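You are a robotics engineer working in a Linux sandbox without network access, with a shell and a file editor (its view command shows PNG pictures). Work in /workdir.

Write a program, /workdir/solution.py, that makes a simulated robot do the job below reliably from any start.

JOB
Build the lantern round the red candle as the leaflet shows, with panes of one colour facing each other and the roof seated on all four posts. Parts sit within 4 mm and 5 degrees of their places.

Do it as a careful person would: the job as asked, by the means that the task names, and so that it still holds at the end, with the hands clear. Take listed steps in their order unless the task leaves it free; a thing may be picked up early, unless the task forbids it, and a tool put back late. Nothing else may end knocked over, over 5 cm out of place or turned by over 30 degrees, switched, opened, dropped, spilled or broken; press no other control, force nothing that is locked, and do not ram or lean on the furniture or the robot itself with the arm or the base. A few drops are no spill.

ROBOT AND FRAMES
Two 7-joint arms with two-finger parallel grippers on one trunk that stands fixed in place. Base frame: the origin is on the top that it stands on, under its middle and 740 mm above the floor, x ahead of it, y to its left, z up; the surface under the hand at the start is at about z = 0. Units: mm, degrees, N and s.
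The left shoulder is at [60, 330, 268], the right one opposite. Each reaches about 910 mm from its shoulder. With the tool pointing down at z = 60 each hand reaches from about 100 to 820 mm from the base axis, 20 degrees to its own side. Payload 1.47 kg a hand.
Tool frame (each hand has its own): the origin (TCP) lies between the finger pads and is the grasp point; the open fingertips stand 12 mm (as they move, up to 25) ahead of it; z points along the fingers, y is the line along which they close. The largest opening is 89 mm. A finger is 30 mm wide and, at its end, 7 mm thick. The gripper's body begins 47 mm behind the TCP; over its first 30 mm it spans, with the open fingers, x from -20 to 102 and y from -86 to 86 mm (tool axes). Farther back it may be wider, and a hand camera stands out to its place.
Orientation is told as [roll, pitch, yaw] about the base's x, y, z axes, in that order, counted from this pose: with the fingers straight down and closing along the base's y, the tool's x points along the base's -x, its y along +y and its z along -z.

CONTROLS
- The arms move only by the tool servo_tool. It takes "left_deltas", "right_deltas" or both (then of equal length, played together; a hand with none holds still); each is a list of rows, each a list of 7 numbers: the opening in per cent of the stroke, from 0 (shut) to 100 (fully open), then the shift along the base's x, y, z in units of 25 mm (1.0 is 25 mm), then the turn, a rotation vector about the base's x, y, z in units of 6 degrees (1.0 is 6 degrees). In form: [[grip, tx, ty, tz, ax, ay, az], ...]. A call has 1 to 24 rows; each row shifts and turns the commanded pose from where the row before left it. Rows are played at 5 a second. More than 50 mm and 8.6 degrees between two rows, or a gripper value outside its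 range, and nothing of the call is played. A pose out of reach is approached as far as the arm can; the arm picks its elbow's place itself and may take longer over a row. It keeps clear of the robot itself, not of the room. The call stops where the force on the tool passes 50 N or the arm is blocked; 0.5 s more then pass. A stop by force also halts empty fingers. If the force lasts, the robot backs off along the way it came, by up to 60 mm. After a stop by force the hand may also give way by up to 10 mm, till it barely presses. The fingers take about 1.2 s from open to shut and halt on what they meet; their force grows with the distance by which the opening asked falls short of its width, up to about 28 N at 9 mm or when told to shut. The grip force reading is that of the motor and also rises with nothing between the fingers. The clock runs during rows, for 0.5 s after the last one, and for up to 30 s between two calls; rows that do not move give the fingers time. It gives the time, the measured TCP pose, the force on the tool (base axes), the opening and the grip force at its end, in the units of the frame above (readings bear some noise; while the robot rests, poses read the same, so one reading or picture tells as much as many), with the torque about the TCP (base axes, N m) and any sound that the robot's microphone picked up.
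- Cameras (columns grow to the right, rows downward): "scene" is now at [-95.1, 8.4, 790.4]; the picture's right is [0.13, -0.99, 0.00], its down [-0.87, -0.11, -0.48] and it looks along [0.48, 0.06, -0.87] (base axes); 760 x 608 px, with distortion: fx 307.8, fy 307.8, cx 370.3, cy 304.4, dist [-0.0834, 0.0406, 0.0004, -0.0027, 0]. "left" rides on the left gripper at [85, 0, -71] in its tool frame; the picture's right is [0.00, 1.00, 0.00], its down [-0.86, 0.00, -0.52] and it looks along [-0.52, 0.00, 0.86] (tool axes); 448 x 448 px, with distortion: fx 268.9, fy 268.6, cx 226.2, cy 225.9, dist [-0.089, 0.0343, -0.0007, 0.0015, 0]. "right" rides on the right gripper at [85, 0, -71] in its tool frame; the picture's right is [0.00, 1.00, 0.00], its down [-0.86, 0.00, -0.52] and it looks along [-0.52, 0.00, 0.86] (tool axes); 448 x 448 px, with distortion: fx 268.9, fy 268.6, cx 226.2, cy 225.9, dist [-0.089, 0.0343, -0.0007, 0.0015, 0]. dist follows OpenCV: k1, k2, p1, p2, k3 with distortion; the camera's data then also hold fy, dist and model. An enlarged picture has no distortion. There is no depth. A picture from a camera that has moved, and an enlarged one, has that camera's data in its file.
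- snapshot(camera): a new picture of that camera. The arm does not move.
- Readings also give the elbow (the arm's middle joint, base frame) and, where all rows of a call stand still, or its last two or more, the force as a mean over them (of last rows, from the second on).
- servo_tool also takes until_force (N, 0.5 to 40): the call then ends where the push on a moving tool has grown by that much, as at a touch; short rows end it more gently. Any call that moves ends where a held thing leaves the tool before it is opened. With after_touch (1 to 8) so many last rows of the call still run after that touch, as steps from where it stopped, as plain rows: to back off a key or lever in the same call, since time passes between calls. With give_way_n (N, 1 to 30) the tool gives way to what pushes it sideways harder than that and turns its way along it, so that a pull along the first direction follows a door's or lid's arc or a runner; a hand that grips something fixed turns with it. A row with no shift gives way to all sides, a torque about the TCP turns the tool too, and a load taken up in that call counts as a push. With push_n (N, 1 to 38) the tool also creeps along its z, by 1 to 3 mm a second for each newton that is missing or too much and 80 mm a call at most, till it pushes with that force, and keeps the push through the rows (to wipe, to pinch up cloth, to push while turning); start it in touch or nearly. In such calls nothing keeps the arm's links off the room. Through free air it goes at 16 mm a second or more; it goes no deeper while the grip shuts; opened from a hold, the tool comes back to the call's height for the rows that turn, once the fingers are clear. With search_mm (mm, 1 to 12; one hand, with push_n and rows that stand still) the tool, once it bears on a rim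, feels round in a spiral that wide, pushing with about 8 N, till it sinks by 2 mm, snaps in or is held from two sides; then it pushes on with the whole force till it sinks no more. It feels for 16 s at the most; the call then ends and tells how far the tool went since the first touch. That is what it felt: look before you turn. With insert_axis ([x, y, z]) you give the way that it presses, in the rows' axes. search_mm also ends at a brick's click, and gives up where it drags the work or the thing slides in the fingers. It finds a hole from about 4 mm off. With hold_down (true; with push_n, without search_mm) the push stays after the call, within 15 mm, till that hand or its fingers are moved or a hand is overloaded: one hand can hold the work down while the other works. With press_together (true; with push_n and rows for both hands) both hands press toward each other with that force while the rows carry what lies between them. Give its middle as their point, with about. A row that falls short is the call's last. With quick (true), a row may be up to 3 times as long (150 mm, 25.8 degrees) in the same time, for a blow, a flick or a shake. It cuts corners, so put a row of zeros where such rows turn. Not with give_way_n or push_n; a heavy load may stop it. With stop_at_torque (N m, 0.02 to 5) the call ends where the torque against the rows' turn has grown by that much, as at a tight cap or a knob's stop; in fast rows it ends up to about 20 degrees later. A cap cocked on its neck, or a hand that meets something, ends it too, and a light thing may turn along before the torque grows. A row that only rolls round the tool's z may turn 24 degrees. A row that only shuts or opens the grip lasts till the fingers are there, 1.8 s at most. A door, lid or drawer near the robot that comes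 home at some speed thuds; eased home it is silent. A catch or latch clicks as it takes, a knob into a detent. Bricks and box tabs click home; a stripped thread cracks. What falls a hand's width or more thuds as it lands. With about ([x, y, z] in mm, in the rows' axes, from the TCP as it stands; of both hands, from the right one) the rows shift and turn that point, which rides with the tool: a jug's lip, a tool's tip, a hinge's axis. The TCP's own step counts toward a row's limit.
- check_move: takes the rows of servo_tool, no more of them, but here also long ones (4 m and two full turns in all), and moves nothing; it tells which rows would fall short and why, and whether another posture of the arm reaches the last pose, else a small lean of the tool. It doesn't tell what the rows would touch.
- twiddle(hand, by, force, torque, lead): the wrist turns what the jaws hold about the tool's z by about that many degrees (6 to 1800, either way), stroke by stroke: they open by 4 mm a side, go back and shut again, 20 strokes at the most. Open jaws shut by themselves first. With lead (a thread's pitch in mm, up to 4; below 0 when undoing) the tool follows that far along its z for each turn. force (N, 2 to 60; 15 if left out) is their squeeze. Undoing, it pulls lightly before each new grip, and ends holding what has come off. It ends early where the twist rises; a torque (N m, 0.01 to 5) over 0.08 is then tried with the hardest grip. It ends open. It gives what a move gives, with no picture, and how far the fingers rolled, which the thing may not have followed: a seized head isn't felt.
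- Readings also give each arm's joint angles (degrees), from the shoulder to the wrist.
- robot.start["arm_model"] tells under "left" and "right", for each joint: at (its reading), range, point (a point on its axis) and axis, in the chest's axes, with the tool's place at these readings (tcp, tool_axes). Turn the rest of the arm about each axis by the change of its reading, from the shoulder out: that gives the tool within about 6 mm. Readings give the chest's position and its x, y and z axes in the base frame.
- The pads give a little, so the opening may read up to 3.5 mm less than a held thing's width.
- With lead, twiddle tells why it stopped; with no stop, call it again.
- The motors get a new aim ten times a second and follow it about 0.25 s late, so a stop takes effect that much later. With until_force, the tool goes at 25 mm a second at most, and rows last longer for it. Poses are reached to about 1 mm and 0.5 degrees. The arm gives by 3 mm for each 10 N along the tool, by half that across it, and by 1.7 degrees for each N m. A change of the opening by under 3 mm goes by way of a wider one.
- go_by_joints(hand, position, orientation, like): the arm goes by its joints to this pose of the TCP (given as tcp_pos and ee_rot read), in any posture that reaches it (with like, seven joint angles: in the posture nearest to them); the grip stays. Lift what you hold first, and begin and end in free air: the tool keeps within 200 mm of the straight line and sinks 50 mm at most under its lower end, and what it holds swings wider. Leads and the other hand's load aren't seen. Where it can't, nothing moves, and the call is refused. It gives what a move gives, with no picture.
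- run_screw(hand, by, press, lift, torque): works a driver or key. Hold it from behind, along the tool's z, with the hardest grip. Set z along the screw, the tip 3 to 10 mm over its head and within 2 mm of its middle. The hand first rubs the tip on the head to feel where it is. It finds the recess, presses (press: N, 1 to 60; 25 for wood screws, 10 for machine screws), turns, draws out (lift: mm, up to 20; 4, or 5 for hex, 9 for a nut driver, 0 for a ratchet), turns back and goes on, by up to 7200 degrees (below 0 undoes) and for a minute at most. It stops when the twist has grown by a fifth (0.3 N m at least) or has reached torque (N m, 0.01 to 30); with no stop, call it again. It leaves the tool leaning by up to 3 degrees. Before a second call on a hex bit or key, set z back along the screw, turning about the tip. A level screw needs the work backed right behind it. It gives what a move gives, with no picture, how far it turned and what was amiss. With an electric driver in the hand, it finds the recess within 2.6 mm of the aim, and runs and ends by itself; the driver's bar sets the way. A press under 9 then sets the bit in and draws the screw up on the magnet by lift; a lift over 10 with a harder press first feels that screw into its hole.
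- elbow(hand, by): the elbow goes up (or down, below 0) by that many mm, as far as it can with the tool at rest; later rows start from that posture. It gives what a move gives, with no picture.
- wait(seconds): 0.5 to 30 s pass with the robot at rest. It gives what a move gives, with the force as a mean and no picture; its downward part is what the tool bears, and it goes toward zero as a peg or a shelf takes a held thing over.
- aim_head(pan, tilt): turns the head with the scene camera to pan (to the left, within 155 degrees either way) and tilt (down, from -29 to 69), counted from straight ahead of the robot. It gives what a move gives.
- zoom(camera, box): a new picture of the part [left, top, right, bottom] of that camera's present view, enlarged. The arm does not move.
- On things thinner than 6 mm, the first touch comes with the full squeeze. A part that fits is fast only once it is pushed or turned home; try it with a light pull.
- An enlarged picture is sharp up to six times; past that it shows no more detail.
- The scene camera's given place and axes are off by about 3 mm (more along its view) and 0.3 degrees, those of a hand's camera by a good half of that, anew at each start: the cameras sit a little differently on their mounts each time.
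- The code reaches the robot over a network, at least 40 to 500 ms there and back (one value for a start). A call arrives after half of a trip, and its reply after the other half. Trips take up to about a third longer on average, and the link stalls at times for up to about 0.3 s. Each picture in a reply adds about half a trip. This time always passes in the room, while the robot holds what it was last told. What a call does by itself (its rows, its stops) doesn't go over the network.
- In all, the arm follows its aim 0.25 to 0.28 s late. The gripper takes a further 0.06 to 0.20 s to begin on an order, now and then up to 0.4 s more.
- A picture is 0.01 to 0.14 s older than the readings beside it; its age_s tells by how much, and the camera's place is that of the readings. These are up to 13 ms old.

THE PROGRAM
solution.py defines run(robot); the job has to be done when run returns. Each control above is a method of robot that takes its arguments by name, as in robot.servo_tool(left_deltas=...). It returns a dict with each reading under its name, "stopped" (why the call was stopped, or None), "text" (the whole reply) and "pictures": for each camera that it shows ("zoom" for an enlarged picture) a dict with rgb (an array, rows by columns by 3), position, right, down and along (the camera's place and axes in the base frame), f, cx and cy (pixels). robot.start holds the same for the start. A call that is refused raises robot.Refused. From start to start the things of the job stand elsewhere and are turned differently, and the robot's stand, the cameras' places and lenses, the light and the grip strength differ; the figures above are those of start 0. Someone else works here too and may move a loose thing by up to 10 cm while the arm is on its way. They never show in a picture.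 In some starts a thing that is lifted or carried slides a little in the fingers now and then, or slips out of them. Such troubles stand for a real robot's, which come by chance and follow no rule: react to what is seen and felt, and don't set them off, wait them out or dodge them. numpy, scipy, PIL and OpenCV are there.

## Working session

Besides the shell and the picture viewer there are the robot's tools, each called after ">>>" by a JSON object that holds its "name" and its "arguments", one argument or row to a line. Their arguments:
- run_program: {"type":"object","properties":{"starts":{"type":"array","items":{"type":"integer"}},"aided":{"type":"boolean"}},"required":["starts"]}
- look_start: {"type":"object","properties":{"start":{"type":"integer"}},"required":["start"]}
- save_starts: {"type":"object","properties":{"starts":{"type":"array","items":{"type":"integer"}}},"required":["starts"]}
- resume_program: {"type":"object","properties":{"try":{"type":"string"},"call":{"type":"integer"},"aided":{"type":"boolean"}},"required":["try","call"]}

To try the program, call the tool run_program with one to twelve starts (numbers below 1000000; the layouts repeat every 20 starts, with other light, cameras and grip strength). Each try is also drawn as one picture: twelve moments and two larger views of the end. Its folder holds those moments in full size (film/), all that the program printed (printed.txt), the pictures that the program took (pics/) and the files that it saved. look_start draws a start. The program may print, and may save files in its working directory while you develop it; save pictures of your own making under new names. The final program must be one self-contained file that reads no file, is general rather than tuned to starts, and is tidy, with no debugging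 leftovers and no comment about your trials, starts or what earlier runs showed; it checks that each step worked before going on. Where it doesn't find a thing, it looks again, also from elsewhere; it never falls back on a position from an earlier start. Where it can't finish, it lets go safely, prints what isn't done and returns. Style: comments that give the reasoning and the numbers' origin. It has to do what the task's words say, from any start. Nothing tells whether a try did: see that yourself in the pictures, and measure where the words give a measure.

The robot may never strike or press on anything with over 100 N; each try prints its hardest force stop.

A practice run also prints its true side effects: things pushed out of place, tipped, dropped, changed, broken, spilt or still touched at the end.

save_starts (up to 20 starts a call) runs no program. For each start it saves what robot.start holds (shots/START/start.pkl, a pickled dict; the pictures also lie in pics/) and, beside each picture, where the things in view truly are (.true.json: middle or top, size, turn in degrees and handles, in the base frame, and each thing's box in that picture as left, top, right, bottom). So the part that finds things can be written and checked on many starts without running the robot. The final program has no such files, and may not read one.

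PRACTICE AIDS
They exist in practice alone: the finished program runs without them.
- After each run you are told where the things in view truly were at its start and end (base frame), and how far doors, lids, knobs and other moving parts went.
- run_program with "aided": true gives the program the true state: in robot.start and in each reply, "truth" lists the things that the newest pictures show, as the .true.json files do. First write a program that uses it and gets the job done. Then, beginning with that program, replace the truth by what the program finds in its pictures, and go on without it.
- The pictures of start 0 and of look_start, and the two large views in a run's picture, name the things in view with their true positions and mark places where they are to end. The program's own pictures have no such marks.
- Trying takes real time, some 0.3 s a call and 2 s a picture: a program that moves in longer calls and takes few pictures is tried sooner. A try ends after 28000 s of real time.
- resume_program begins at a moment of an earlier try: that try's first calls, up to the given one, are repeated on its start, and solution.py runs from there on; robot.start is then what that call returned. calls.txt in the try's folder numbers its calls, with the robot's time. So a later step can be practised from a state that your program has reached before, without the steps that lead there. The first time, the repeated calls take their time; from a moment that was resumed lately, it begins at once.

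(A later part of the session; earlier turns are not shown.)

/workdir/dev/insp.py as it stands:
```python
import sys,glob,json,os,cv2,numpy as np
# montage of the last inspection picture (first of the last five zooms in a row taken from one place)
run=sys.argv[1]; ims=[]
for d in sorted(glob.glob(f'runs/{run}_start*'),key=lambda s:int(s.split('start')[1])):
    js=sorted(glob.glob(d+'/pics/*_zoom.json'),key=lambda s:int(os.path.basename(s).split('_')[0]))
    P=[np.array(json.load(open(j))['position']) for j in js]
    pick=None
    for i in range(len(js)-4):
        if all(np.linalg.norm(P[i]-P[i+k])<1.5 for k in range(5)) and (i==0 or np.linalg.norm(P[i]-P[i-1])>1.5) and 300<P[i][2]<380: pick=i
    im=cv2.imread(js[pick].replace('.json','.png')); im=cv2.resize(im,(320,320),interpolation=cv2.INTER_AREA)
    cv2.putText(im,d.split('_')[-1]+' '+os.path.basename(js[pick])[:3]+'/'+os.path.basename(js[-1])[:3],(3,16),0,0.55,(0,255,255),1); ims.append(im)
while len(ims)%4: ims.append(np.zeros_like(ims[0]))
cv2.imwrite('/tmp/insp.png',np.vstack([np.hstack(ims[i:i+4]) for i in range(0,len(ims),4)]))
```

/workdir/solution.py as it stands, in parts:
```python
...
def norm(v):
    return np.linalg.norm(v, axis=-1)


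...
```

View /tmp/insp.png

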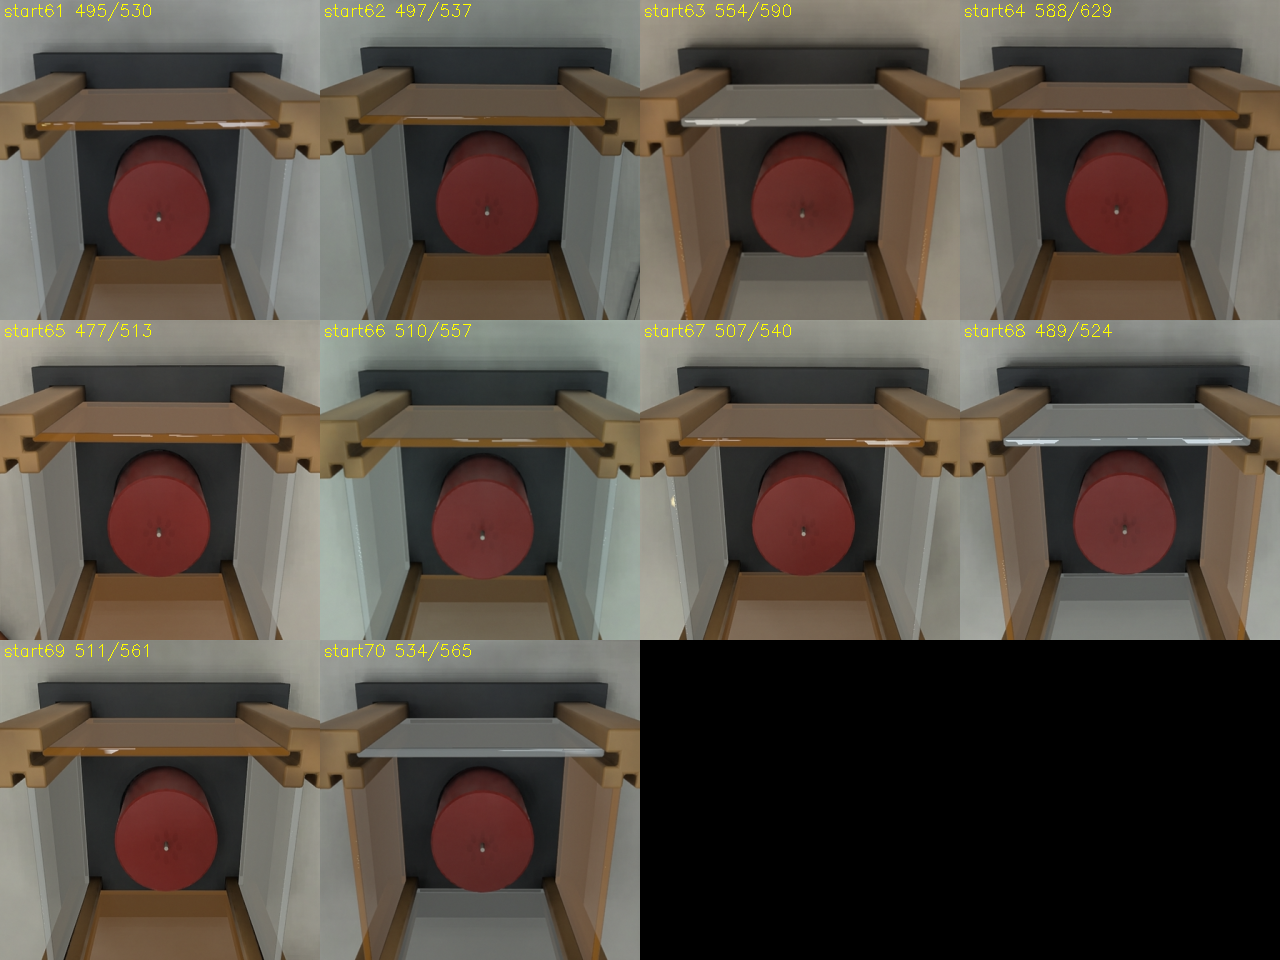

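>>> {"name": "run_program", "arguments": {
  "starts": [71,72,73,114,115,76,237,118,139,80],
  "aided": false
}}

```text
start 71: the program ran to its end; ended at 734 s after 484 calls; force stops 0; side effects: none; picture: runs/042_start71/film.png
truly, at the start (base frame, mm): lantern foot middle [342.0, 32.0, 12.0], turned 77.0 degrees; pillar candle middle [210.0, 29.0, 40.0], turned -71.0 degrees; grooved post middle [432.0, 367.0, 83.0], turned 71.0 degrees; grooved post middle [414.0, 315.0, 83.0], turned 161.0 degrees; grooved post middle [397.0, 263.0, 83.0], turned -19.0 degrees; grooved post middle [379.0, 211.0, 83.0], turned 161.0 degrees; amber pane middle [462.0, -178.0, 68.0], turned -3.0 degrees; frosted pane middle [460.0, -222.0, 68.0], turned -3.0 degrees; amber pane middle [456.0, -310.0, 68.0], turned -3.0 degrees; frosted pane middle [458.0, -262.0, 68.0], turned -3.0 degrees; lantern roof middle [196.0, -191.0, 33.0], turned -54.0 degrees; post block middle [405.0, 289.0, 15.0], turned -109.0 degrees; pane block middle [459.0, -242.0, 15.0], turned -93.0 degrees; leaflet middle [601.0, 82.0, 133.0], turned -91.0 degrees; wooden lid middle [638.0, 420.0, 79.0], turned -96.0 degrees; candle middle [638.0, 420.0, 40.0], turned -96.0 degrees
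truly, at the end (base frame, mm): lantern foot middle [342.0, 32.0, 12.0], turned 77.0 degrees; pillar candle middle [341.0, 32.0, 56.0], turned -78.0 degrees; grooved post middle [306.0, 90.0, 83.0], turned -102.0 degrees; grooved post middle [378.0, -25.0, 83.0], turned 77.0 degrees; grooved post middle [284.0, -4.0, 83.0], turned -13.0 degrees; grooved post middle [399.0, 68.0, 83.0], turned 167.0 degrees; amber pane middle [331.0, -15.0, 84.0], turned -13.0 degrees; frosted pane middle [295.0, 44.0, 84.0], turned 77.0 degrees; frosted pane middle [388.0, 21.0, 84.0], turned 77.0 degrees; lantern roof middle [341.0, 32.0, 181.0], turned -103.0 degrees; post block middle [405.0, 289.0, 15.0], turned -109.0 degrees; wooden lid middle [638.0, 420.0, 79.0], turned -96.0 degrees; pane block middle [459.0, -242.0, 15.0], turned -93.0 degrees
The lantern is built.

start 72: the program ran to its end; ended at 722 s after 550 calls; force stops 0; side effects: none; picture: runs/042_start72/film.png
truly, at the start (base frame, mm): lantern foot middle [410.0, -47.0, 12.0], turned -101.0 degrees; pillar candle middle [194.0, 17.0, 40.0], turned -11.0 degrees; grooved post middle [444.0, 287.0, 83.0], turned 62.0 degrees; grooved post middle [418.0, 239.0, 83.0], turned 152.0 degrees; grooved post middle [393.0, 190.0, 83.0], turned -28.0 degrees; grooved post middle [367.0, 141.0, 83.0], turned 152.0 degrees; amber pane middle [391.0, -212.0, 68.0], turned 6.0 degrees; frosted pane middle [396.0, -256.0, 68.0], turned 6.0 degrees; amber pane middle [406.0, -343.0, 68.0], turned 6.0 degrees; frosted pane middle [401.0, -296.0, 68.0], turned 6.0 degrees; lantern roof middle [222.0, -151.0, 33.0], turned -86.0 degrees; post block middle [406.0, 214.0, 15.0], turned -118.0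 degrees; pane block middle [398.0, -276.0, 15.0], turned -84.0 degrees; leaflet middle [627.0, 48.0, 133.0], turned -88.0 degrees
truly, at the end (base frame, mm): lantern foot middle [410.0, -47.0, 12.0], turned -101.0 degrees; pillar candle middle [411.0, -48.0, 56.0], turned -13.0 degrees; grooved post middle [449.0, -104.0, 83.0], turned 79.0 degrees; grooved post middle [467.0, -10.0, 83.0], turned 169.0 degrees; grooved post middle [354.0, -86.0, 83.0], turned -11.0 degrees; grooved post middle [372.0, 9.0, 83.0], turned -100.0 degrees; amber pane middle [402.0, -95.0, 84.0], turned -11.0 degrees; frosted pane middle [363.0, -39.0, 84.0], turned 79.0 degrees; lantern roof middle [411.0, -48.0, 181.0], turned -101.0 degrees; pane block middle [398.0, -276.0, 15.0], turned -83.0 degrees; wooden lid middle [638.0, 420.0, 79.0], turned -96.0 degrees; post block middle [406.0, 214.0, 15.0], turned -118.0 degrees
Trouble: the pane has slipped out of the fingers.
The lantern is built.

start 73: the program ran to its end; ended at 662 s after 502 calls; force stops 0; side effects: none; picture: runs/042_start73/film.png
truly, at the start (base frame, mm): lantern foot middle [302.0, -29.0, 12.0], turned -148.0 degrees; pillar candle middle [100.0, 126.0, 40.0], turned -115.0 degrees; grooved post middle [362.0, 293.0, 83.0], turned 92.0 degrees; grooved post middle [364.0, 238.0, 83.0], turned -178.0 degrees; grooved post middle [366.0, 183.0, 83.0], turned 2.0 degrees; grooved post middle [368.0, 128.0, 83.0], turned -178.0 degrees; amber pane middle [414.0, -209.0, 68.0], turned -2.0 degrees; frosted pane middle [413.0, -253.0, 68.0], turned -2.0 degrees; amber pane middle [410.0, -341.0, 68.0], turned -2.0 degrees; frosted pane middle [412.0, -294.0, 68.0], turned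 -2.0 degrees; lantern roof middle [210.0, -238.0, 33.0], turned 97.0 degrees; post block middle [365.0, 210.0, 15.0], turned -88.0 degrees; leaflet middle [587.0, -50.0, 133.0], turned -90.0 degrees; pane block middle [412.0, -273.0, 15.0], turned -92.0 degrees; wooden lid middle [588.0, 370.0, 79.0], turned -96.0 degrees; candle middle [588.0, 370.0, 40.0], turned -96.0 degrees
truly, at the end (base frame, mm): lantern foot middle [302.0, -29.0, 12.0], turned -148.0 degrees; pillar candle middle [302.0, -29.0, 56.0], turned -107.0 degrees; grooved post middle [235.0, -15.0, 83.0], turned -56.0 degrees; grooved post middle [368.0, -44.0, 83.0], turned 123.0 degrees; grooved post middle [287.0, -95.0, 83.0], turned 33.0 degrees; grooved post middle [316.0, 37.0, 83.0], turned -148.0 degrees; amber pane middle [276.0, 11.0, 84.0], turned 33.0 degrees; frosted pane middle [262.0, -55.0, 84.0], turned -58.0 degrees; amber pane middle [328.0, -69.0, 84.0], turned 32.0 degrees; frosted pane middle [343.0, -4.0, 84.0], turned -58.0 degrees; lantern roof middle [302.0, -29.0, 181.0], turned 123.0 degrees; wooden lid middle [588.0, 370.0, 79.0], turned -96.0 degrees; wooden lid middle [613.0, 465.0, 79.0], turned -82.0 degrees; pane block middle [412.0, -273.0, 15.0], turned -92.0 degrees; post block middle [365.0, 210.0, 15.0], turned -88.0 degrees; candle middle [588.0, 370.0, 40.0], turned -96.0 degrees
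The lantern is built.

start 114: the program ran to its end; ended at 803 s after 547 calls; force stops 0; side effects: none; picture: runs/042_start114/film.png
truly, at the start (base frame, mm): lantern foot middle [163.0, 2.0, 12.0], turned -157.0 degrees; pillar candle middle [401.0, 13.0, 40.0], turned 124.0 degrees; grooved post middle [310.0, 354.0, 83.0], turned 112.0 degrees; grooved post middle [330.0, 303.0, 83.0], turned -158.0 degrees; grooved post middle [350.0, 252.0, 83.0], turned 22.0 degrees; grooved post middle [370.0, 201.0, 83.0], turned -158.0 degrees; amber pane middle [419.0, -187.0, 68.0], turned 1.0 degrees; frosted pane middle [419.0, -231.0, 68.0], turned 1.0 degrees; amber pane middle [420.0, -319.0, 68.0], turned 1.0 degrees; frosted pane middle [420.0, -271.0, 68.0], turned 1.0 degrees; lantern roof middle [242.0, -211.0, 33.0], turned -69.0 degrees; post block middle [340.0, 277.0, 15.0], turned -68.0 degrees; leaflet middle [587.0, 0.0, 133.0], turned -90.0 degrees; pane block middle [419.0, -251.0, 15.0], turned -89.0 degrees; wooden lid middle [588.0, 420.0, 79.0], turned -96.0 degrees; candle middle [588.0, 420.0, 40.0], turned -96.0 degrees
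truly, at the end (base frame, mm): lantern foot middle [163.0, 2.0, 12.0], turned -157.0 degrees; pillar candle middle [164.0, 2.0, 56.0], turned 118.0 degrees; grooved post middle [100.0, 26.0, 83.0], turned -67.0 degrees; grooved post middle [226.0, -23.0, 83.0], turned 113.0 degrees; grooved post middle [138.0, -62.0, 83.0], turned 24.0 degrees; grooved post middle [188.0, 65.0, 83.0], turned -157.0 degrees; amber pane middle [145.0, 46.0, 84.0], turned 23.0 degrees; frosted pane middle [119.0, -17.0, 84.0], turned 113.0 degrees; amber pane middle [182.0, -43.0, 84.0], turned 24.0 degrees; frosted pane middle [207.0, 21.0, 84.0], turned 114.0 degrees; lantern roof middle [163.0, 1.0, 181.0], turned -66.0 degrees; wooden lid middle [588.0, 420.0, 79.0], turned -96.0 degrees; post block middle [340.0, 277.0, 15.0], turned -68.0 degrees; wooden lid middle [613.0, 515.0, 79.0], turned -82.0 degrees; pane block middle [419.0, -251.0, 15.0], turned -89.0 degrees; candle middle [588.0, 420.0, 40.0], turned -96.0 degrees
The lantern is built.

start 115: the program ran to its end; ended at 704 s after 531 calls; force stops 0; side effects: none; picture: runs/042_start115/film.png
truly, at the start (base frame, mm): lantern foot middle [179.0, 23.0, 12.0], turned -171.0 degrees; pillar candle middle [421.0, 13.0, 40.0], turned 47.0 degrees; grooved post middle [310.0, 305.0, 83.0], turned 91.0 degrees; grooved post middle [311.0, 250.0, 83.0], turned -179.0 degrees; grooved post middle [312.0, 195.0, 83.0], turned 1.0 degrees; grooved post middle [314.0, 140.0, 83.0], turned -179.0 degrees; amber pane middle [423.0, -87.0, 68.0], turned 15.0 degrees; frosted pane middle [435.0, -130.0, 68.0], turned 15.0 degrees; amber pane middle [458.0, -214.0, 68.0], turned 15.0 degrees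; frosted pane middle [445.0, -169.0, 68.0], turned 15.0 degrees; lantern roof middle [228.0, -324.0, 33.0], turned -60.0 degrees; post block middle [312.0, 222.0, 15.0], turned -89.0 degrees; pane block middle [440.0, -149.0, 15.0], turned -75.0 degrees; leaflet middle [634.0, 83.0, 133.0], turned -90.0 degrees; wooden lid middle [638.0, 420.0, 79.0], turned -96.0 degrees; candle middle [638.0, 420.0, 40.0], turned -96.0 degrees
truly, at the end (base frame, mm): lantern foot middle [179.0, 23.0, 12.0], turned -171.0 degrees; pillar candle middle [180.0, 23.0, 56.0], turned 56.0 degrees; grooved post middle [124.0, 63.0, 83.0], turned -81.0 degrees; grooved post middle [234.0, -17.0, 83.0], turned 99.0 degrees; grooved post middle [139.0, -32.0, 83.0], turned 9.0 degrees; grooved post middle [219.0, 78.0, 83.0], turned -171.0 degrees; amber pane middle [171.0, 71.0, 84.0], turned 9.0 degrees; frosted pane middle [132.0, 16.0, 84.0], turned 99.0 degrees; amber pane middle [186.0, -24.0, 84.0], turned 9.0 degrees; frosted pane middle [226.0, 32.0, 84.0], turned 99.0 degrees; lantern roof middle [179.0, 24.0, 181.0], turned -81.0 degrees; wooden lid middle [638.0, 420.0, 79.0], turned -96.0 degrees; post block middle [312.0, 222.0, 15.0], turned -89.0 degrees
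Trouble: the candle isn't where it was.
The lantern is built.

start 76: the program ran to its end; ended at 714 s after 514 calls; force stops 0; side effects: none; picture: runs/042_start76/film.png
truly, at the start (base frame, mm): lantern foot middle [315.0, 70.0, 12.0], turned 58.0 degrees; pillar candle middle [98.0, 210.0, 40.0], turned 43.0 degrees; grooved post middle [326.0, 432.0, 83.0], turned 96.0 degrees; grooved post middle [332.0, 377.0, 83.0], turned -174.0 degrees; grooved post middle [338.0, 323.0, 83.0], turned 6.0 degrees; grooved post middle [344.0, 268.0, 83.0], turned -174.0 degrees; amber pane middle [448.0, -113.0, 68.0], turned 1.0 degrees; frosted pane middle [449.0, -157.0, 68.0], turned 1.0 degrees; amber pane middle [451.0, -245.0, 68.0], turned 1.0 degrees; frosted pane middle [450.0, -197.0, 68.0], turned 1.0 degrees; lantern roof middle [251.0, -230.0, 33.0], turned -12.0 degrees; leaflet middle [558.0, 182.0, 133.0], turned -86.0 degrees; post block middle [335.0, 350.0, 15.0], turned -84.0 degrees; pane block middle [449.0, -177.0, 15.0], turned -89.0 degrees; wooden lid middle [638.0, 520.0, 79.0], turned -96.0 degrees; candle middle [638.0, 520.0, 40.0], turned -96.0 degrees
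truly, at the end (base frame, mm): lantern foot middle [315.0, 70.0, 12.0], turned 58.0 degrees; pillar candle middle [314.0, 70.0, 56.0], turned 37.0 degrees; grooved post middle [330.0, 4.0, 83.0], turned 57.0 degrees; grooved post middle [300.0, 136.0, 83.0], turned -122.0 degrees; grooved post middle [249.0, 54.0, 83.0], turned -32.0 degrees; grooved post middle [381.0, 85.0, 83.0], turned 148.0 degrees; amber pane middle [341.0, 110.0, 84.0], turned -32.0 degrees; frosted pane middle [275.0, 96.0, 84.0], turned 58.0 degrees; amber pane middle [290.0, 29.0, 84.0], turned -32.0 degrees; lantern roof middle [314.0, 70.0, 181.0], turned -33.0 degrees; post block middle [335.0, 350.0, 15.0], turned -84.0 degrees; wooden lid middle [638.0, 520.0, 79.0], turned -96.0 degrees
The lantern is built.

start 237: the program ran to its end; ended at 856 s after 642 calls; force stops 0; side effects: none; picture: runs/042_start237/film.png
truly, at the start (base frame, mm): lantern foot middle [81.0, 148.0, 12.0], turned 156.0 degrees; pillar candle middle [238.0, -108.0, 40.0], turned -97.0 degrees; grooved post middle [244.0, 152.0, 83.0], turned 123.0 degrees; grooved post middle [274.0, 106.0, 83.0], turned -147.0 degrees; grooved post middle [304.0, 60.0, 83.0], turned 33.0 degrees; grooved post middle [335.0, 14.0, 83.0], turned -147.0 degrees; amber pane middle [361.0, -119.0, 68.0], turned 23.0 degrees; frosted pane middle [379.0, -160.0, 68.0], turned 23.0 degrees; amber pane middle [413.0, -240.0, 68.0], turned 23.0 degrees; frosted pane middle [395.0, -197.0, 68.0], turned 23.0 degrees; lantern roof middle [279.0, -397.0, 33.0], turned -162.0 degrees; pane block middle [387.0, -178.0, 15.0], turned -67.0 degrees; post block middle [289.0, 83.0, 15.0], turned -57.0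 degrees; leaflet middle [587.0, -50.0, 133.0], turned -90.0 degrees; wooden lid middle [588.0, 370.0, 79.0], turned -96.0 degrees; candle middle [588.0, 370.0, 40.0], turned -96.0 degrees
truly, at the end (base frame, mm): lantern foot middle [81.0, 148.0, 12.0], turned 156.0 degrees; pillar candle middle [81.0, 147.0, 56.0], turned -1.0 degrees; grooved post middle [57.0, 211.0, 83.0], turned -114.0 degrees; grooved post middle [18.0, 123.0, 83.0], turned -24.0 degrees; grooved post middle [145.0, 172.0, 83.0], turned 157.0 degrees; grooved post middle [106.0, 85.0, 83.0], turned 67.0 degrees; amber pane middle [100.0, 192.0, 84.0], turned 156.0 degrees; frosted pane middle [37.0, 168.0, 84.0], turned 66.0 degrees; amber pane middle [62.0, 103.0, 84.0], turned -24.0 degrees; frosted pane middle [125.0, 129.0, 84.0], turned 66.0 degrees; lantern roof middle [81.0, 148.0, 181.0], turned 66.0 degrees; wooden lid middle [588.0, 370.0, 79.0], turned -96.0 degrees; wooden lid middle [613.0, 465.0, 79.0], turned -82.0 degrees; candle middle [588.0, 370.0, 40.0], turned -96.0 degrees
The lantern is built.

start 118: the program ran to its end; ended at 676 s after 525 calls; force stops 0; side effects: none; picture: runs/042_start118/film.png
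truly, at the start (base frame, mm): lantern foot middle [293.0, 38.0, 12.0], turned -63.0 degrees; pillar candle middle [433.0, -2.0, 40.0], turned 153.0 degrees; grooved post middle [265.0, 348.0, 83.0], turned 114.0 degrees; grooved post middle [287.0, 298.0, 83.0], turned -156.0 degrees; grooved post middle [310.0, 247.0, 83.0], turned 24.0 degrees; grooved post middle [332.0, 197.0, 83.0], turned -156.0 degrees; amber pane middle [416.0, -182.0, 68.0], turned -11.0 degrees; frosted pane middle [408.0, -225.0, 68.0], turned -11.0 degrees; amber pane middle [392.0, -312.0, 68.0], turned -11.0 degrees; frosted pane middle [401.0, -265.0, 68.0], turned -11.0 degrees; lantern roof middle [210.0, -228.0, 33.0], turned -36.0 degrees; leaflet middle [587.0, 0.0, 133.0], turned -90.0 degrees; post block middle [299.0, 272.0, 15.0], turned -66.0 degrees; pane block middle [404.0, -245.0, 15.0], turned -101.0 degrees; wooden lid middle [588.0, 420.0, 79.0], turned -96.0 degrees; candle middle [588.0, 420.0, 40.0], turned -96.0 degrees
truly, at the end (base frame, mm): lantern foot middle [293.0, 38.0, 12.0], turned -63.0 degrees; pillar candle middle [293.0, 38.0, 56.0], turned 143.0 degrees; grooved post middle [229.0, 60.0, 83.0], turned -62.0 degrees; grooved post middle [358.0, 17.0, 83.0], turned 117.0 degrees; grooved post middle [272.0, -26.0, 83.0], turned 27.0 degrees; grooved post middle [315.0, 103.0, 83.0], turned -153.0 degrees; amber pane middle [314.0, -5.0, 84.0], turned 27.0 degrees; frosted pane middle [251.0, 16.0, 84.0], turned -64.0 degrees; lantern roof middle [293.0, 39.0, 181.0], turned -63.0 degrees; wooden lid middle [588.0, 420.0, 79.0], turned -96.0 degrees; post block middle [298.0, 272.0, 15.0], turned -66.0 degrees; wooden lid middle [613.0, 515.0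, 79.0], turned -82.0 degrees; pane block middle [404.0, -245.0, 15.0], turned -101.0 degrees; candle middle [588.0, 420.0, 40.0], turned -96.0 degrees
Trouble: the roof isn't where it was.
The lantern is built.

start 139: the program ran to its end; ended at 731 s after 576 calls; force stops 0; side effects: none; picture: runs/042_start139/film.png
truly, at the start (base frame, mm): lantern foot middle [224.0, 42.0, 12.0], turned 18.0 degrees; pillar candle middle [-65.0, 79.0, 40.0], turned 78.0 degrees; grooved post middle [197.0, 345.0, 83.0], turned 96.0 degrees; grooved post middle [203.0, 290.0, 83.0], turned -174.0 degrees; grooved post middle [208.0, 235.0, 83.0], turned 6.0 degrees; grooved post middle [214.0, 180.0, 83.0], turned -174.0 degrees; amber pane middle [251.0, -204.0, 68.0], turned 0.0 degrees; frosted pane middle [251.0, -248.0, 68.0], turned 0.0 degrees; amber pane middle [252.0, -336.0, 68.0], turned 0.0 degrees; frosted pane middle [251.0, -289.0, 68.0], turned 0.0 degrees; lantern roof middle [24.0, -168.0, 33.0], turned -141.0 degrees; leaflet middle [431.0, 22.0, 133.0], turned -89.0 degrees; pane block middle [251.0, -269.0, 15.0], turned -90.0 degrees; post block middle [206.0, 263.0, 15.0], turned -84.0 degrees; wooden lid middle [438.0, 420.0, 79.0], turned -96.0 degrees; candle middle [438.0, 420.0, 40.0], turned -96.0 degrees
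truly, at the end (base frame, mm): lantern foot middle [224.0, 42.0, 12.0], turned 18.0 degrees; pillar candle middle [224.0, 41.0, 56.0], turned -171.0 degrees; grooved post middle [163.0, 73.0, 83.0], turned -72.0 degrees; grooved post middle [284.0, 11.0, 83.0], turned 108.0 degrees; grooved post middle [194.0, -19.0, 83.0], turned 18.0 degrees; grooved post middle [255.0, 103.0, 83.0], turned -162.0 degrees; amber pane middle [208.0, 88.0, 84.0], turned 18.0 degrees; frosted pane middle [178.0, 28.0, 84.0], turned 108.0 degrees; lantern roof middle [224.0, 42.0, 181.0], turned -162.0 degrees; wooden lid middle [438.0, 420.0, 79.0], turned -96.0 degrees; wooden lid middle [463.0, 515.0, 79.0], turned -82.0 degrees; candle middle [438.0, 420.0, 40.0], turned -96.0 degrees; candle middle [463.0, 515.0, 40.0], turned -82.0 degrees; pane block middle [251.0, -269.0, 15.0], turned -90.0 degrees; post block middle [206.0, 263.0, 15.0], turned -84.0 degrees
The lantern is built.

start 80: the program ran to its end; ended at 659 s after 488 calls; force stops 0; side effects: none; picture: runs/042_start80/film.png
truly, at the start (base frame, mm): lantern foot middle [403.0, 62.0, 12.0], turned 44.0 degrees; pillar candle middle [526.0, 364.0, 40.0], turned -100.0 degrees; grooved post middle [361.0, 383.0, 83.0], turned 60.0 degrees; grooved post middle [333.0, 336.0, 83.0], turned 150.0 degrees; grooved post middle [306.0, 288.0, 83.0], turned -30.0 degrees; grooved post middle [279.0, 240.0, 83.0], turned 150.0 degrees; amber pane middle [438.0, -84.0, 68.0], turned -5.0 degrees; frosted pane middle [434.0, -128.0, 68.0], turned -5.0 degrees; amber pane middle [427.0, -215.0, 68.0], turned -5.0 degrees; frosted pane middle [431.0, -168.0, 68.0], turned -5.0 degrees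; lantern roof middle [182.0, -219.0, 33.0], turned 86.0 degrees; post block middle [320.0, 312.0, 15.0], turned -120.0 degrees; leaflet middle [621.0, 87.0, 133.0], turned -92.0 degrees; pane block middle [433.0, -148.0, 15.0], turned -95.0 degrees; wooden lid middle [638.0, 470.0, 79.0], turned -96.0 degrees; candle middle [638.0, 470.0, 40.0], turned -96.0 degrees
truly, at the end (base frame, mm): lantern foot middle [403.0, 62.0, 12.0], turned 44.0 degrees; pillar candle middle [403.0, 62.0, 56.0], turned -108.0 degrees; grooved post middle [402.0, -7.0, 83.0], turned 44.0 degrees; grooved post middle [404.0, 130.0, 83.0], turned -136.0 degrees; grooved post middle [335.0, 63.0, 83.0], turned -46.0 degrees; grooved post middle [471.0, 61.0, 83.0], turned 134.0 degrees; amber pane middle [437.0, 95.0, 84.0], turned -46.0 degrees; frosted pane middle [369.0, 96.0, 84.0], turned 44.0 degrees; amber pane middle [369.0, 28.0, 84.0], turned -46.0 degrees; frosted pane middle [435.0, 27.0, 84.0], turned 44.0 degrees; lantern roof middle [403.0, 62.0, 181.0], turned -46.0 degrees; post block middle [320.0, 312.0, 15.0], turned -120.0 degrees; wooden lid middle [638.0, 470.0, 79.0], turned -96.0 degrees
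The lantern is built.
```

```bash
cd /workdir; python3 dev/insp.py 042; cmp solution.py runs/042_start80/solution.py && cmp solution.py runs/041_start61/solution.py && echo same
cat > /tmp/meas.py <<'E'
import numpy as np
# foot (x,y,yaw); candle; posts; panes; roof  -- end truth as printed
D={
61:((238,-70,-34),(238,-71),[(251,-136,56),(225,-3,-124),(171,-83,-34),(304,-57,146)],[(210,-109,-34),(198,-43,56),(265,-30,-33),(278,-96,56)],(238,-70,56)),
62:((429,8,-84),(430,8),[(482,-35,96),(377,50,-84),(387,-45,6),(472,60,-174)],[(424,55,5),(478,12,96),(435,-41,6),(382,2,96)],(430,8,96)),
63:((413,142,-2),(412,143),[(459,93,88),(366,191,-91),(364,95,-3),(462,189,178)],[(365,144,89)],(412,142,178)),
64:((403,-181,-95),(403,-181),[(447,-233,85),(359,-129,-95),(351,-224,-4),(455,-137,175)],[(400,-229,-5),(355,-177,85)],(404,-182,85)),
65:((348,14,6),(349,13),[(401,-29,97),(296,57,-84),(306,-39,6),(391,67,-173)],[(343,62,6),(301,9,96),(354,-34,6)],(349,14,6)),
66:((357,42,171),(357,43),[(397,-12,82),(316,97,-98),(302,2,-10),(411,82,170)],[(363,90,-9),(310,50,81)],(357,42,172)),
67:((220,72,35),(220,71),[(153,84,-55),(286,60,125),(208,5,35),(232,139,-144)],[(181,44,-55),(258,100,-55),(247,33,35)],(220,72,125)),
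68:((427,41,-96),(428,40),[(469,-13,84),(384,94,-95),(374,-2,-6),(480,83,174)],[(432,88,-6),(379,45,84)],(427,41,-96)),
69:((339,34,-14),(339,34),[(374,-25,77),(304,92,-104),(280,-1,-16),(397,68,166)],[(327,-14,-14),(385,21,75),(292,45,76)],(339,35,76)),
70:((287,91,99),(286,91),[(232,131,-80),(341,51,99),(247,36,9),(327,146,-171)],[(279,139,9),(334,99,99),(240,83,99)],(285,92,-171)),
71:((342,32,77),(341,32),[(306,90,-102),(378,-25,77),(284,-4,-13),(399,68,167)],[(331,-15,-13),(295,44,77),(388,21,77)],(341,32,-103)),
72:((410,-47,-101),(411,-48),[(449,-104,79),(467,-10,169),(354,-86,-11),(372,9,-100)],[(402,-95,-11),(363,-39,79)],(411,-48,-101)),
73:((302,-29,-148),(302,-29),[(235,-15,-56),(368,-44,123),(287,-95,33),(316,37,-148)],[(276,11,33),(262,-55,-58),(328,-69,32),(343,-4,-58)],(302,-29,123)),
114:((163,2,-157),(164,2),[(100,26,-67),(226,-23,113),(138,-62,24),(188,65,-157)],[(145,46,23),(119,-17,113),(182,-43,24),(207,21,114)],(163,1,-66)),
115:((179,23,-171),(180,23),[(124,63,-81),(234,-17,99),(139,-32,9),(219,78,-171)],[(171,71,9),(132,16,99),(186,-24,9),(226,32,99)],(179,24,-81)),
76:((315,70,58),(314,70),[(330,4,57),(300,136,-122),(249,54,-32),(381,85,148)],[(341,110,-32),(275,96,58),(290,29,-32)],(314,70,-33)),
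237:((81,148,156),(81,147),[(57,211,-114),(18,123,-24),(145,172,157),(106,85,67)],[(100,192,156),(37,168,66),(62,103,-24),(125,129,66)],(81,148,66)),
118:((293,38,-63),(293,38),[(229,60,-62),(358,17,117),(272,-26,27),(315,103,-153)],[(314,-5,27),(251,16,-64)],(293,39,-63)),
139:((224,42,18),(224,41),[(163,73,-72),(284,11,108),(194,-19,18),(255,103,-162)],[(208,88,18),(178,28,108)],(224,42,-162)),
80:((403,62,44),(403,62),[(402,-7,44),(404,130,-136),(335,63,-46),(471,61,134)],[(437,95,-46),(369,96,44),(369,28,-46),(435,27,44)],(403,62,-46)),
}
for s,(f,c,po,pa,r) in D.items():
    a=np.radians(f[2]);R=np.array([[np.cos(a),np.sin(a)],[-np.sin(a),np.cos(a)]])
    L=lambda p:R@(np.array(p[:2],float)-f[:2]); ang=lambda p:abs((p[2]-f[2]+45)%90-45)
    e=[np.linalg.norm(L(c)),np.linalg.norm(L(r))]+[np.linalg.norm(abs(L(p))-48) for p in po]+[np.linalg.norm(np.sort(abs(L(p)))-[0,48]) for p in pa]
    gro=[abs((p[2]-f[2]+45-np.degrees(np.arctan2(*(-L(p))[::-1]))+180)%360-180) for p in po]
    print(s,round(max(e),1),max(ang(p) for p in po+pa+[r]),'groove',round(max(gro)))
E
python3 /tmp/meas.py
```

```text
same
61 1.4 1 groove 0
62 1.6 1 groove 1
63 1.4 1 groove 2
64 1.4 1 groove 1
65 1.4 1 groove 1
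66 1.6 1 groove 2
67 1.4 1 groove 1
68 1.4 1 groove 1
69 1.5 2 groove 2
70 2.2 1 groove 1
71 1.2 1 groove 1
72 1.5 1 groove 1
73 1.5 2 groove 1
114 1.4 1 groove 1
115 1.5 0 groove 0
76 1.0 1 groove 1
237 1.3 1 groove 1
118 1.2 1 groove 2
139 1.2 0 groove 1
80 1.4 0 groove 0
```

View /tmp/insp.png

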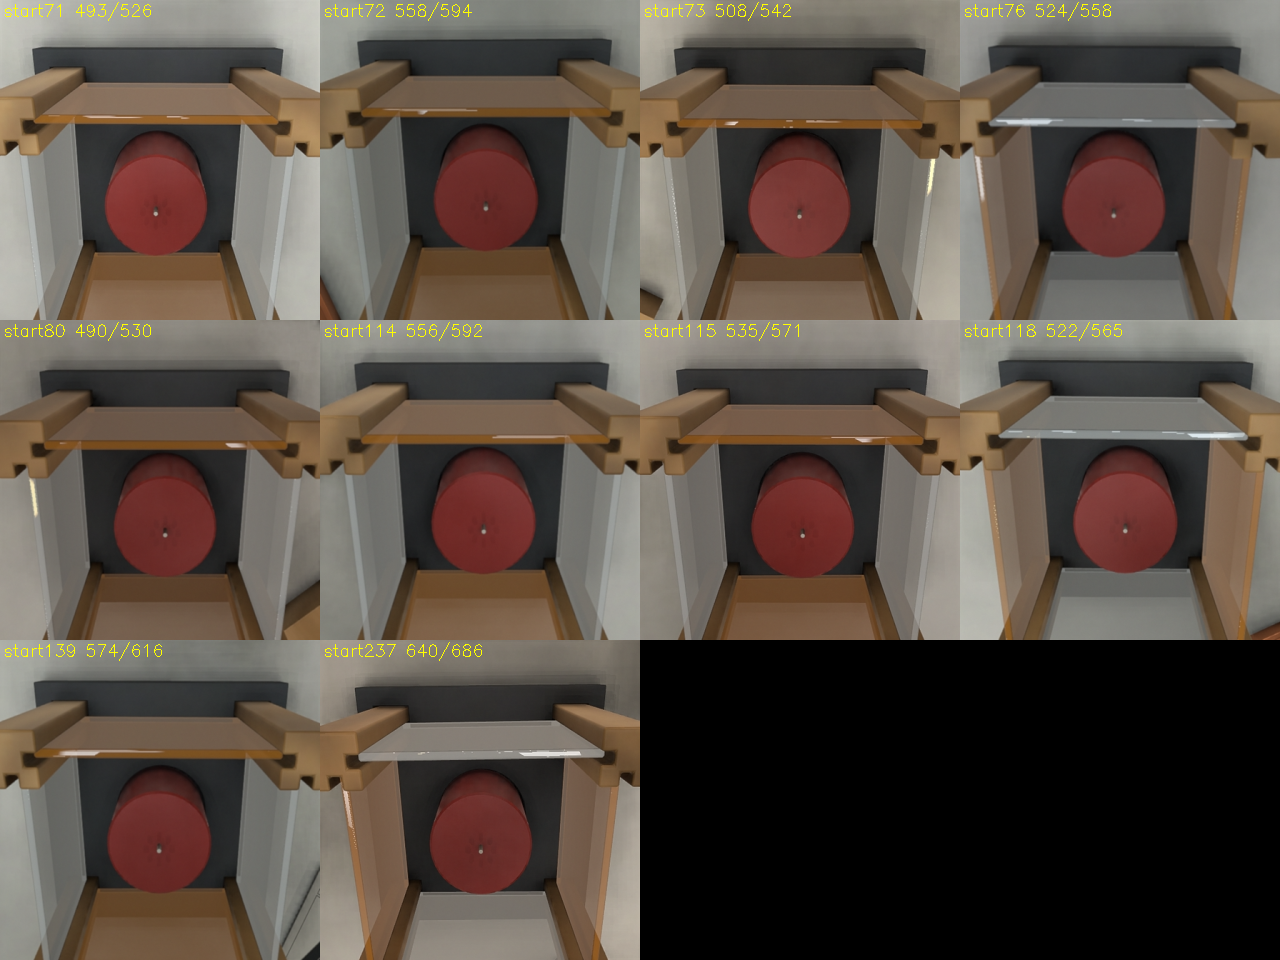

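View /workdir/runs/042_start72/film.png

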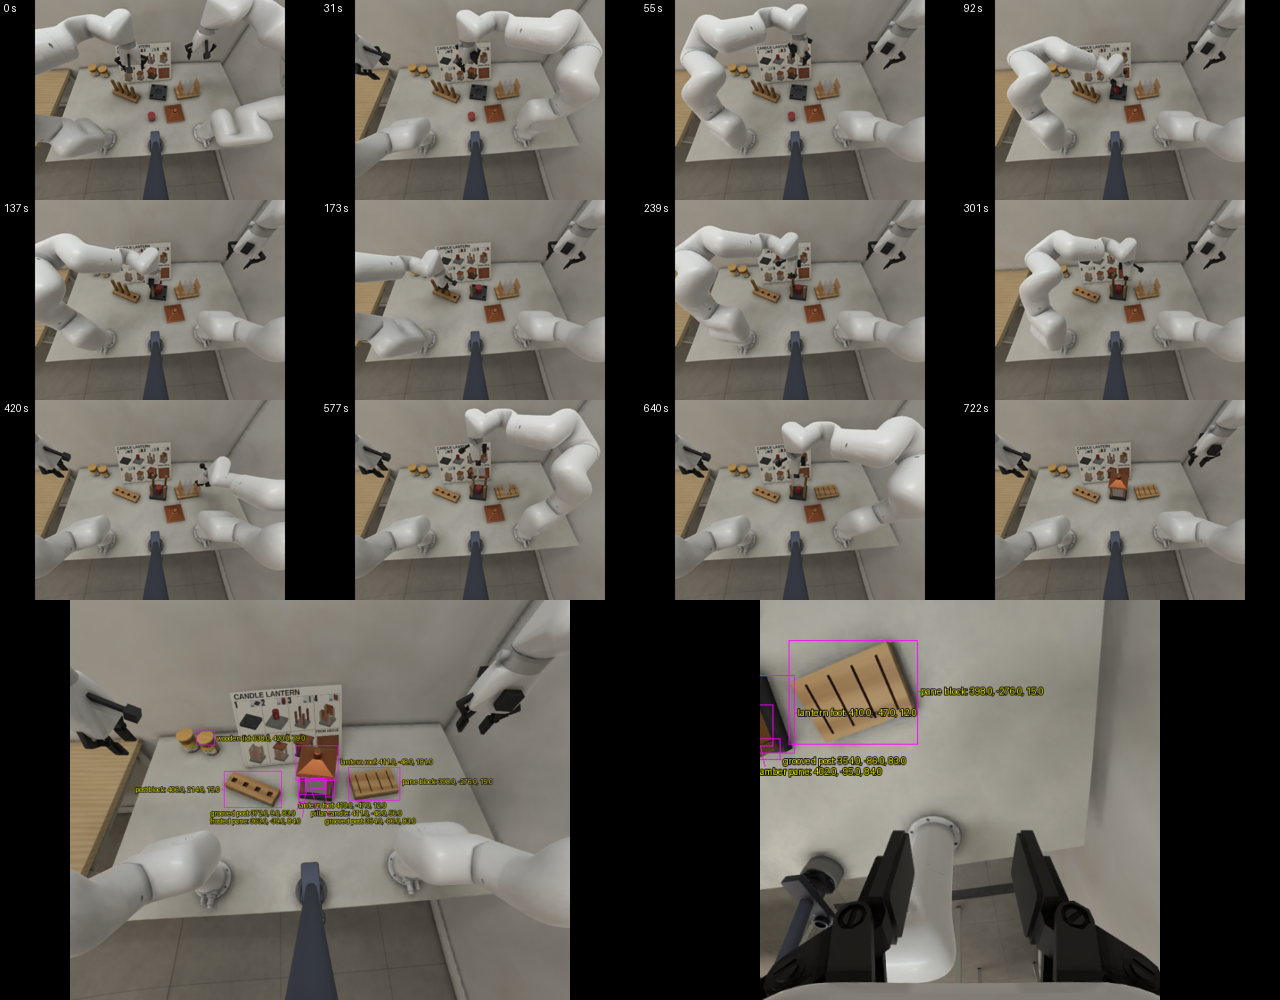

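```bash
cd /workdir && sed -n 1,40p solution.py; sed -n '/    def take(self, shape, source, sight)/,/    def sight_loose/p' solution.py; echo ----; grep -n -i "sleep\|\.wait(\|truth\|open(\|np.load\|imread\|imwrite\|trial\|earlier run\|debug\|TODO\|start [0-9]" solution.py; echo ----; grep -n "print(" solution.py
```

```text
"""Builds the lantern as the leaflet shows: the candle into the foot, four posts with their grooves
toward each other, two amber panes opposite each other, two frosted ones, and the roof.

The head's camera finds the kit. Each hand's camera is then calibrated on the foot, for the fits
have under a millimetre of play. A part is measured again just before it is gripped and once more
in the fingers, is felt into its place with a few newtons, and is checked after the release. Any
step may raise Trouble; the hands then back off, look again and go on from what they find, which
includes picking up a part that has slipped out of the fingers.
"""

import itertools
from collections import namedtuple
from contextlib import suppress

import cv2
import numpy as np
from scipy import ndimage
from scipy.optimize import least_squares
from scipy.spatial import KDTree
from scipy.spatial.transform import Rotation

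# ----------------------------------------------------------------------------------------------
# Poses are 4 x 4 matrices; lengths are in mm, angles in degrees.
# ----------------------------------------------------------------------------------------------

X, Y, Z = np.eye(3)


def pose(position=(0, 0, 0), yaw=0.0):
    c, s = np.cos(np.radians(yaw)), np.sin(np.radians(yaw))
    T = np.eye(4)
    T[:2, :2] = [[c, -s], [s, c]]
    T[:3, 3] = position
    return T


def step(d):
    """The pose for six numbers: a shift and a rotation vector."""
    T = pose(d[:3])
    T[:3, :3] = Rotation.from_rotvec(np.asarray(d[3:], float), degrees=True).as_matrix()
    def take(self, shape, source, sight):
        way = self.plan(shape, source)
        self.grasp(way.arm, shape, *way.note, *way.legs[0], sight)
        self.where.pop(shape, None)
        if RACKS.get(shape) in self.where:
            self.stock[shape] = [slot for slot in self.stock[shape]
                                 if not same_place(self.in_rack(shape, slot), source)]
        self.lift(way.arm)

    def lift(self, arm):
        """Lifts the held part clear of its block. One that fell back into it may be wedged, and
        bring the block along; then it is put back and rocked loose."""
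        shape, start = arm.shape, arm.here().pose
        for angle in (4, 8, 12):
            arm.shift_to(at(start) + 32 * Z, stride=5)
            # A post or a pane weighs under 0.8 N; one end of a block adds over 1.5 N.
            if shape not in RACKS or arm.weigh() < 1.6:
                return
            arm.move(start, start @ turn(Y, angle), start @ turn(Y, -angle), start, stride=3)
        self.let_go(arm)
        self.lost[shape] = at(start)
        raise Trouble(f"the {NAMES[shape]} is stuck")

    def sight_loose(self, arm, shape, guess, blockers):
----
1075:        self.read(self.robot.wait(seconds=1.5))
----
2269:            print(f"Trouble: {trouble}.")
2305:        print("Not in place: " + ", ".join(missing) + "." if missing else "The lantern is built.")
```

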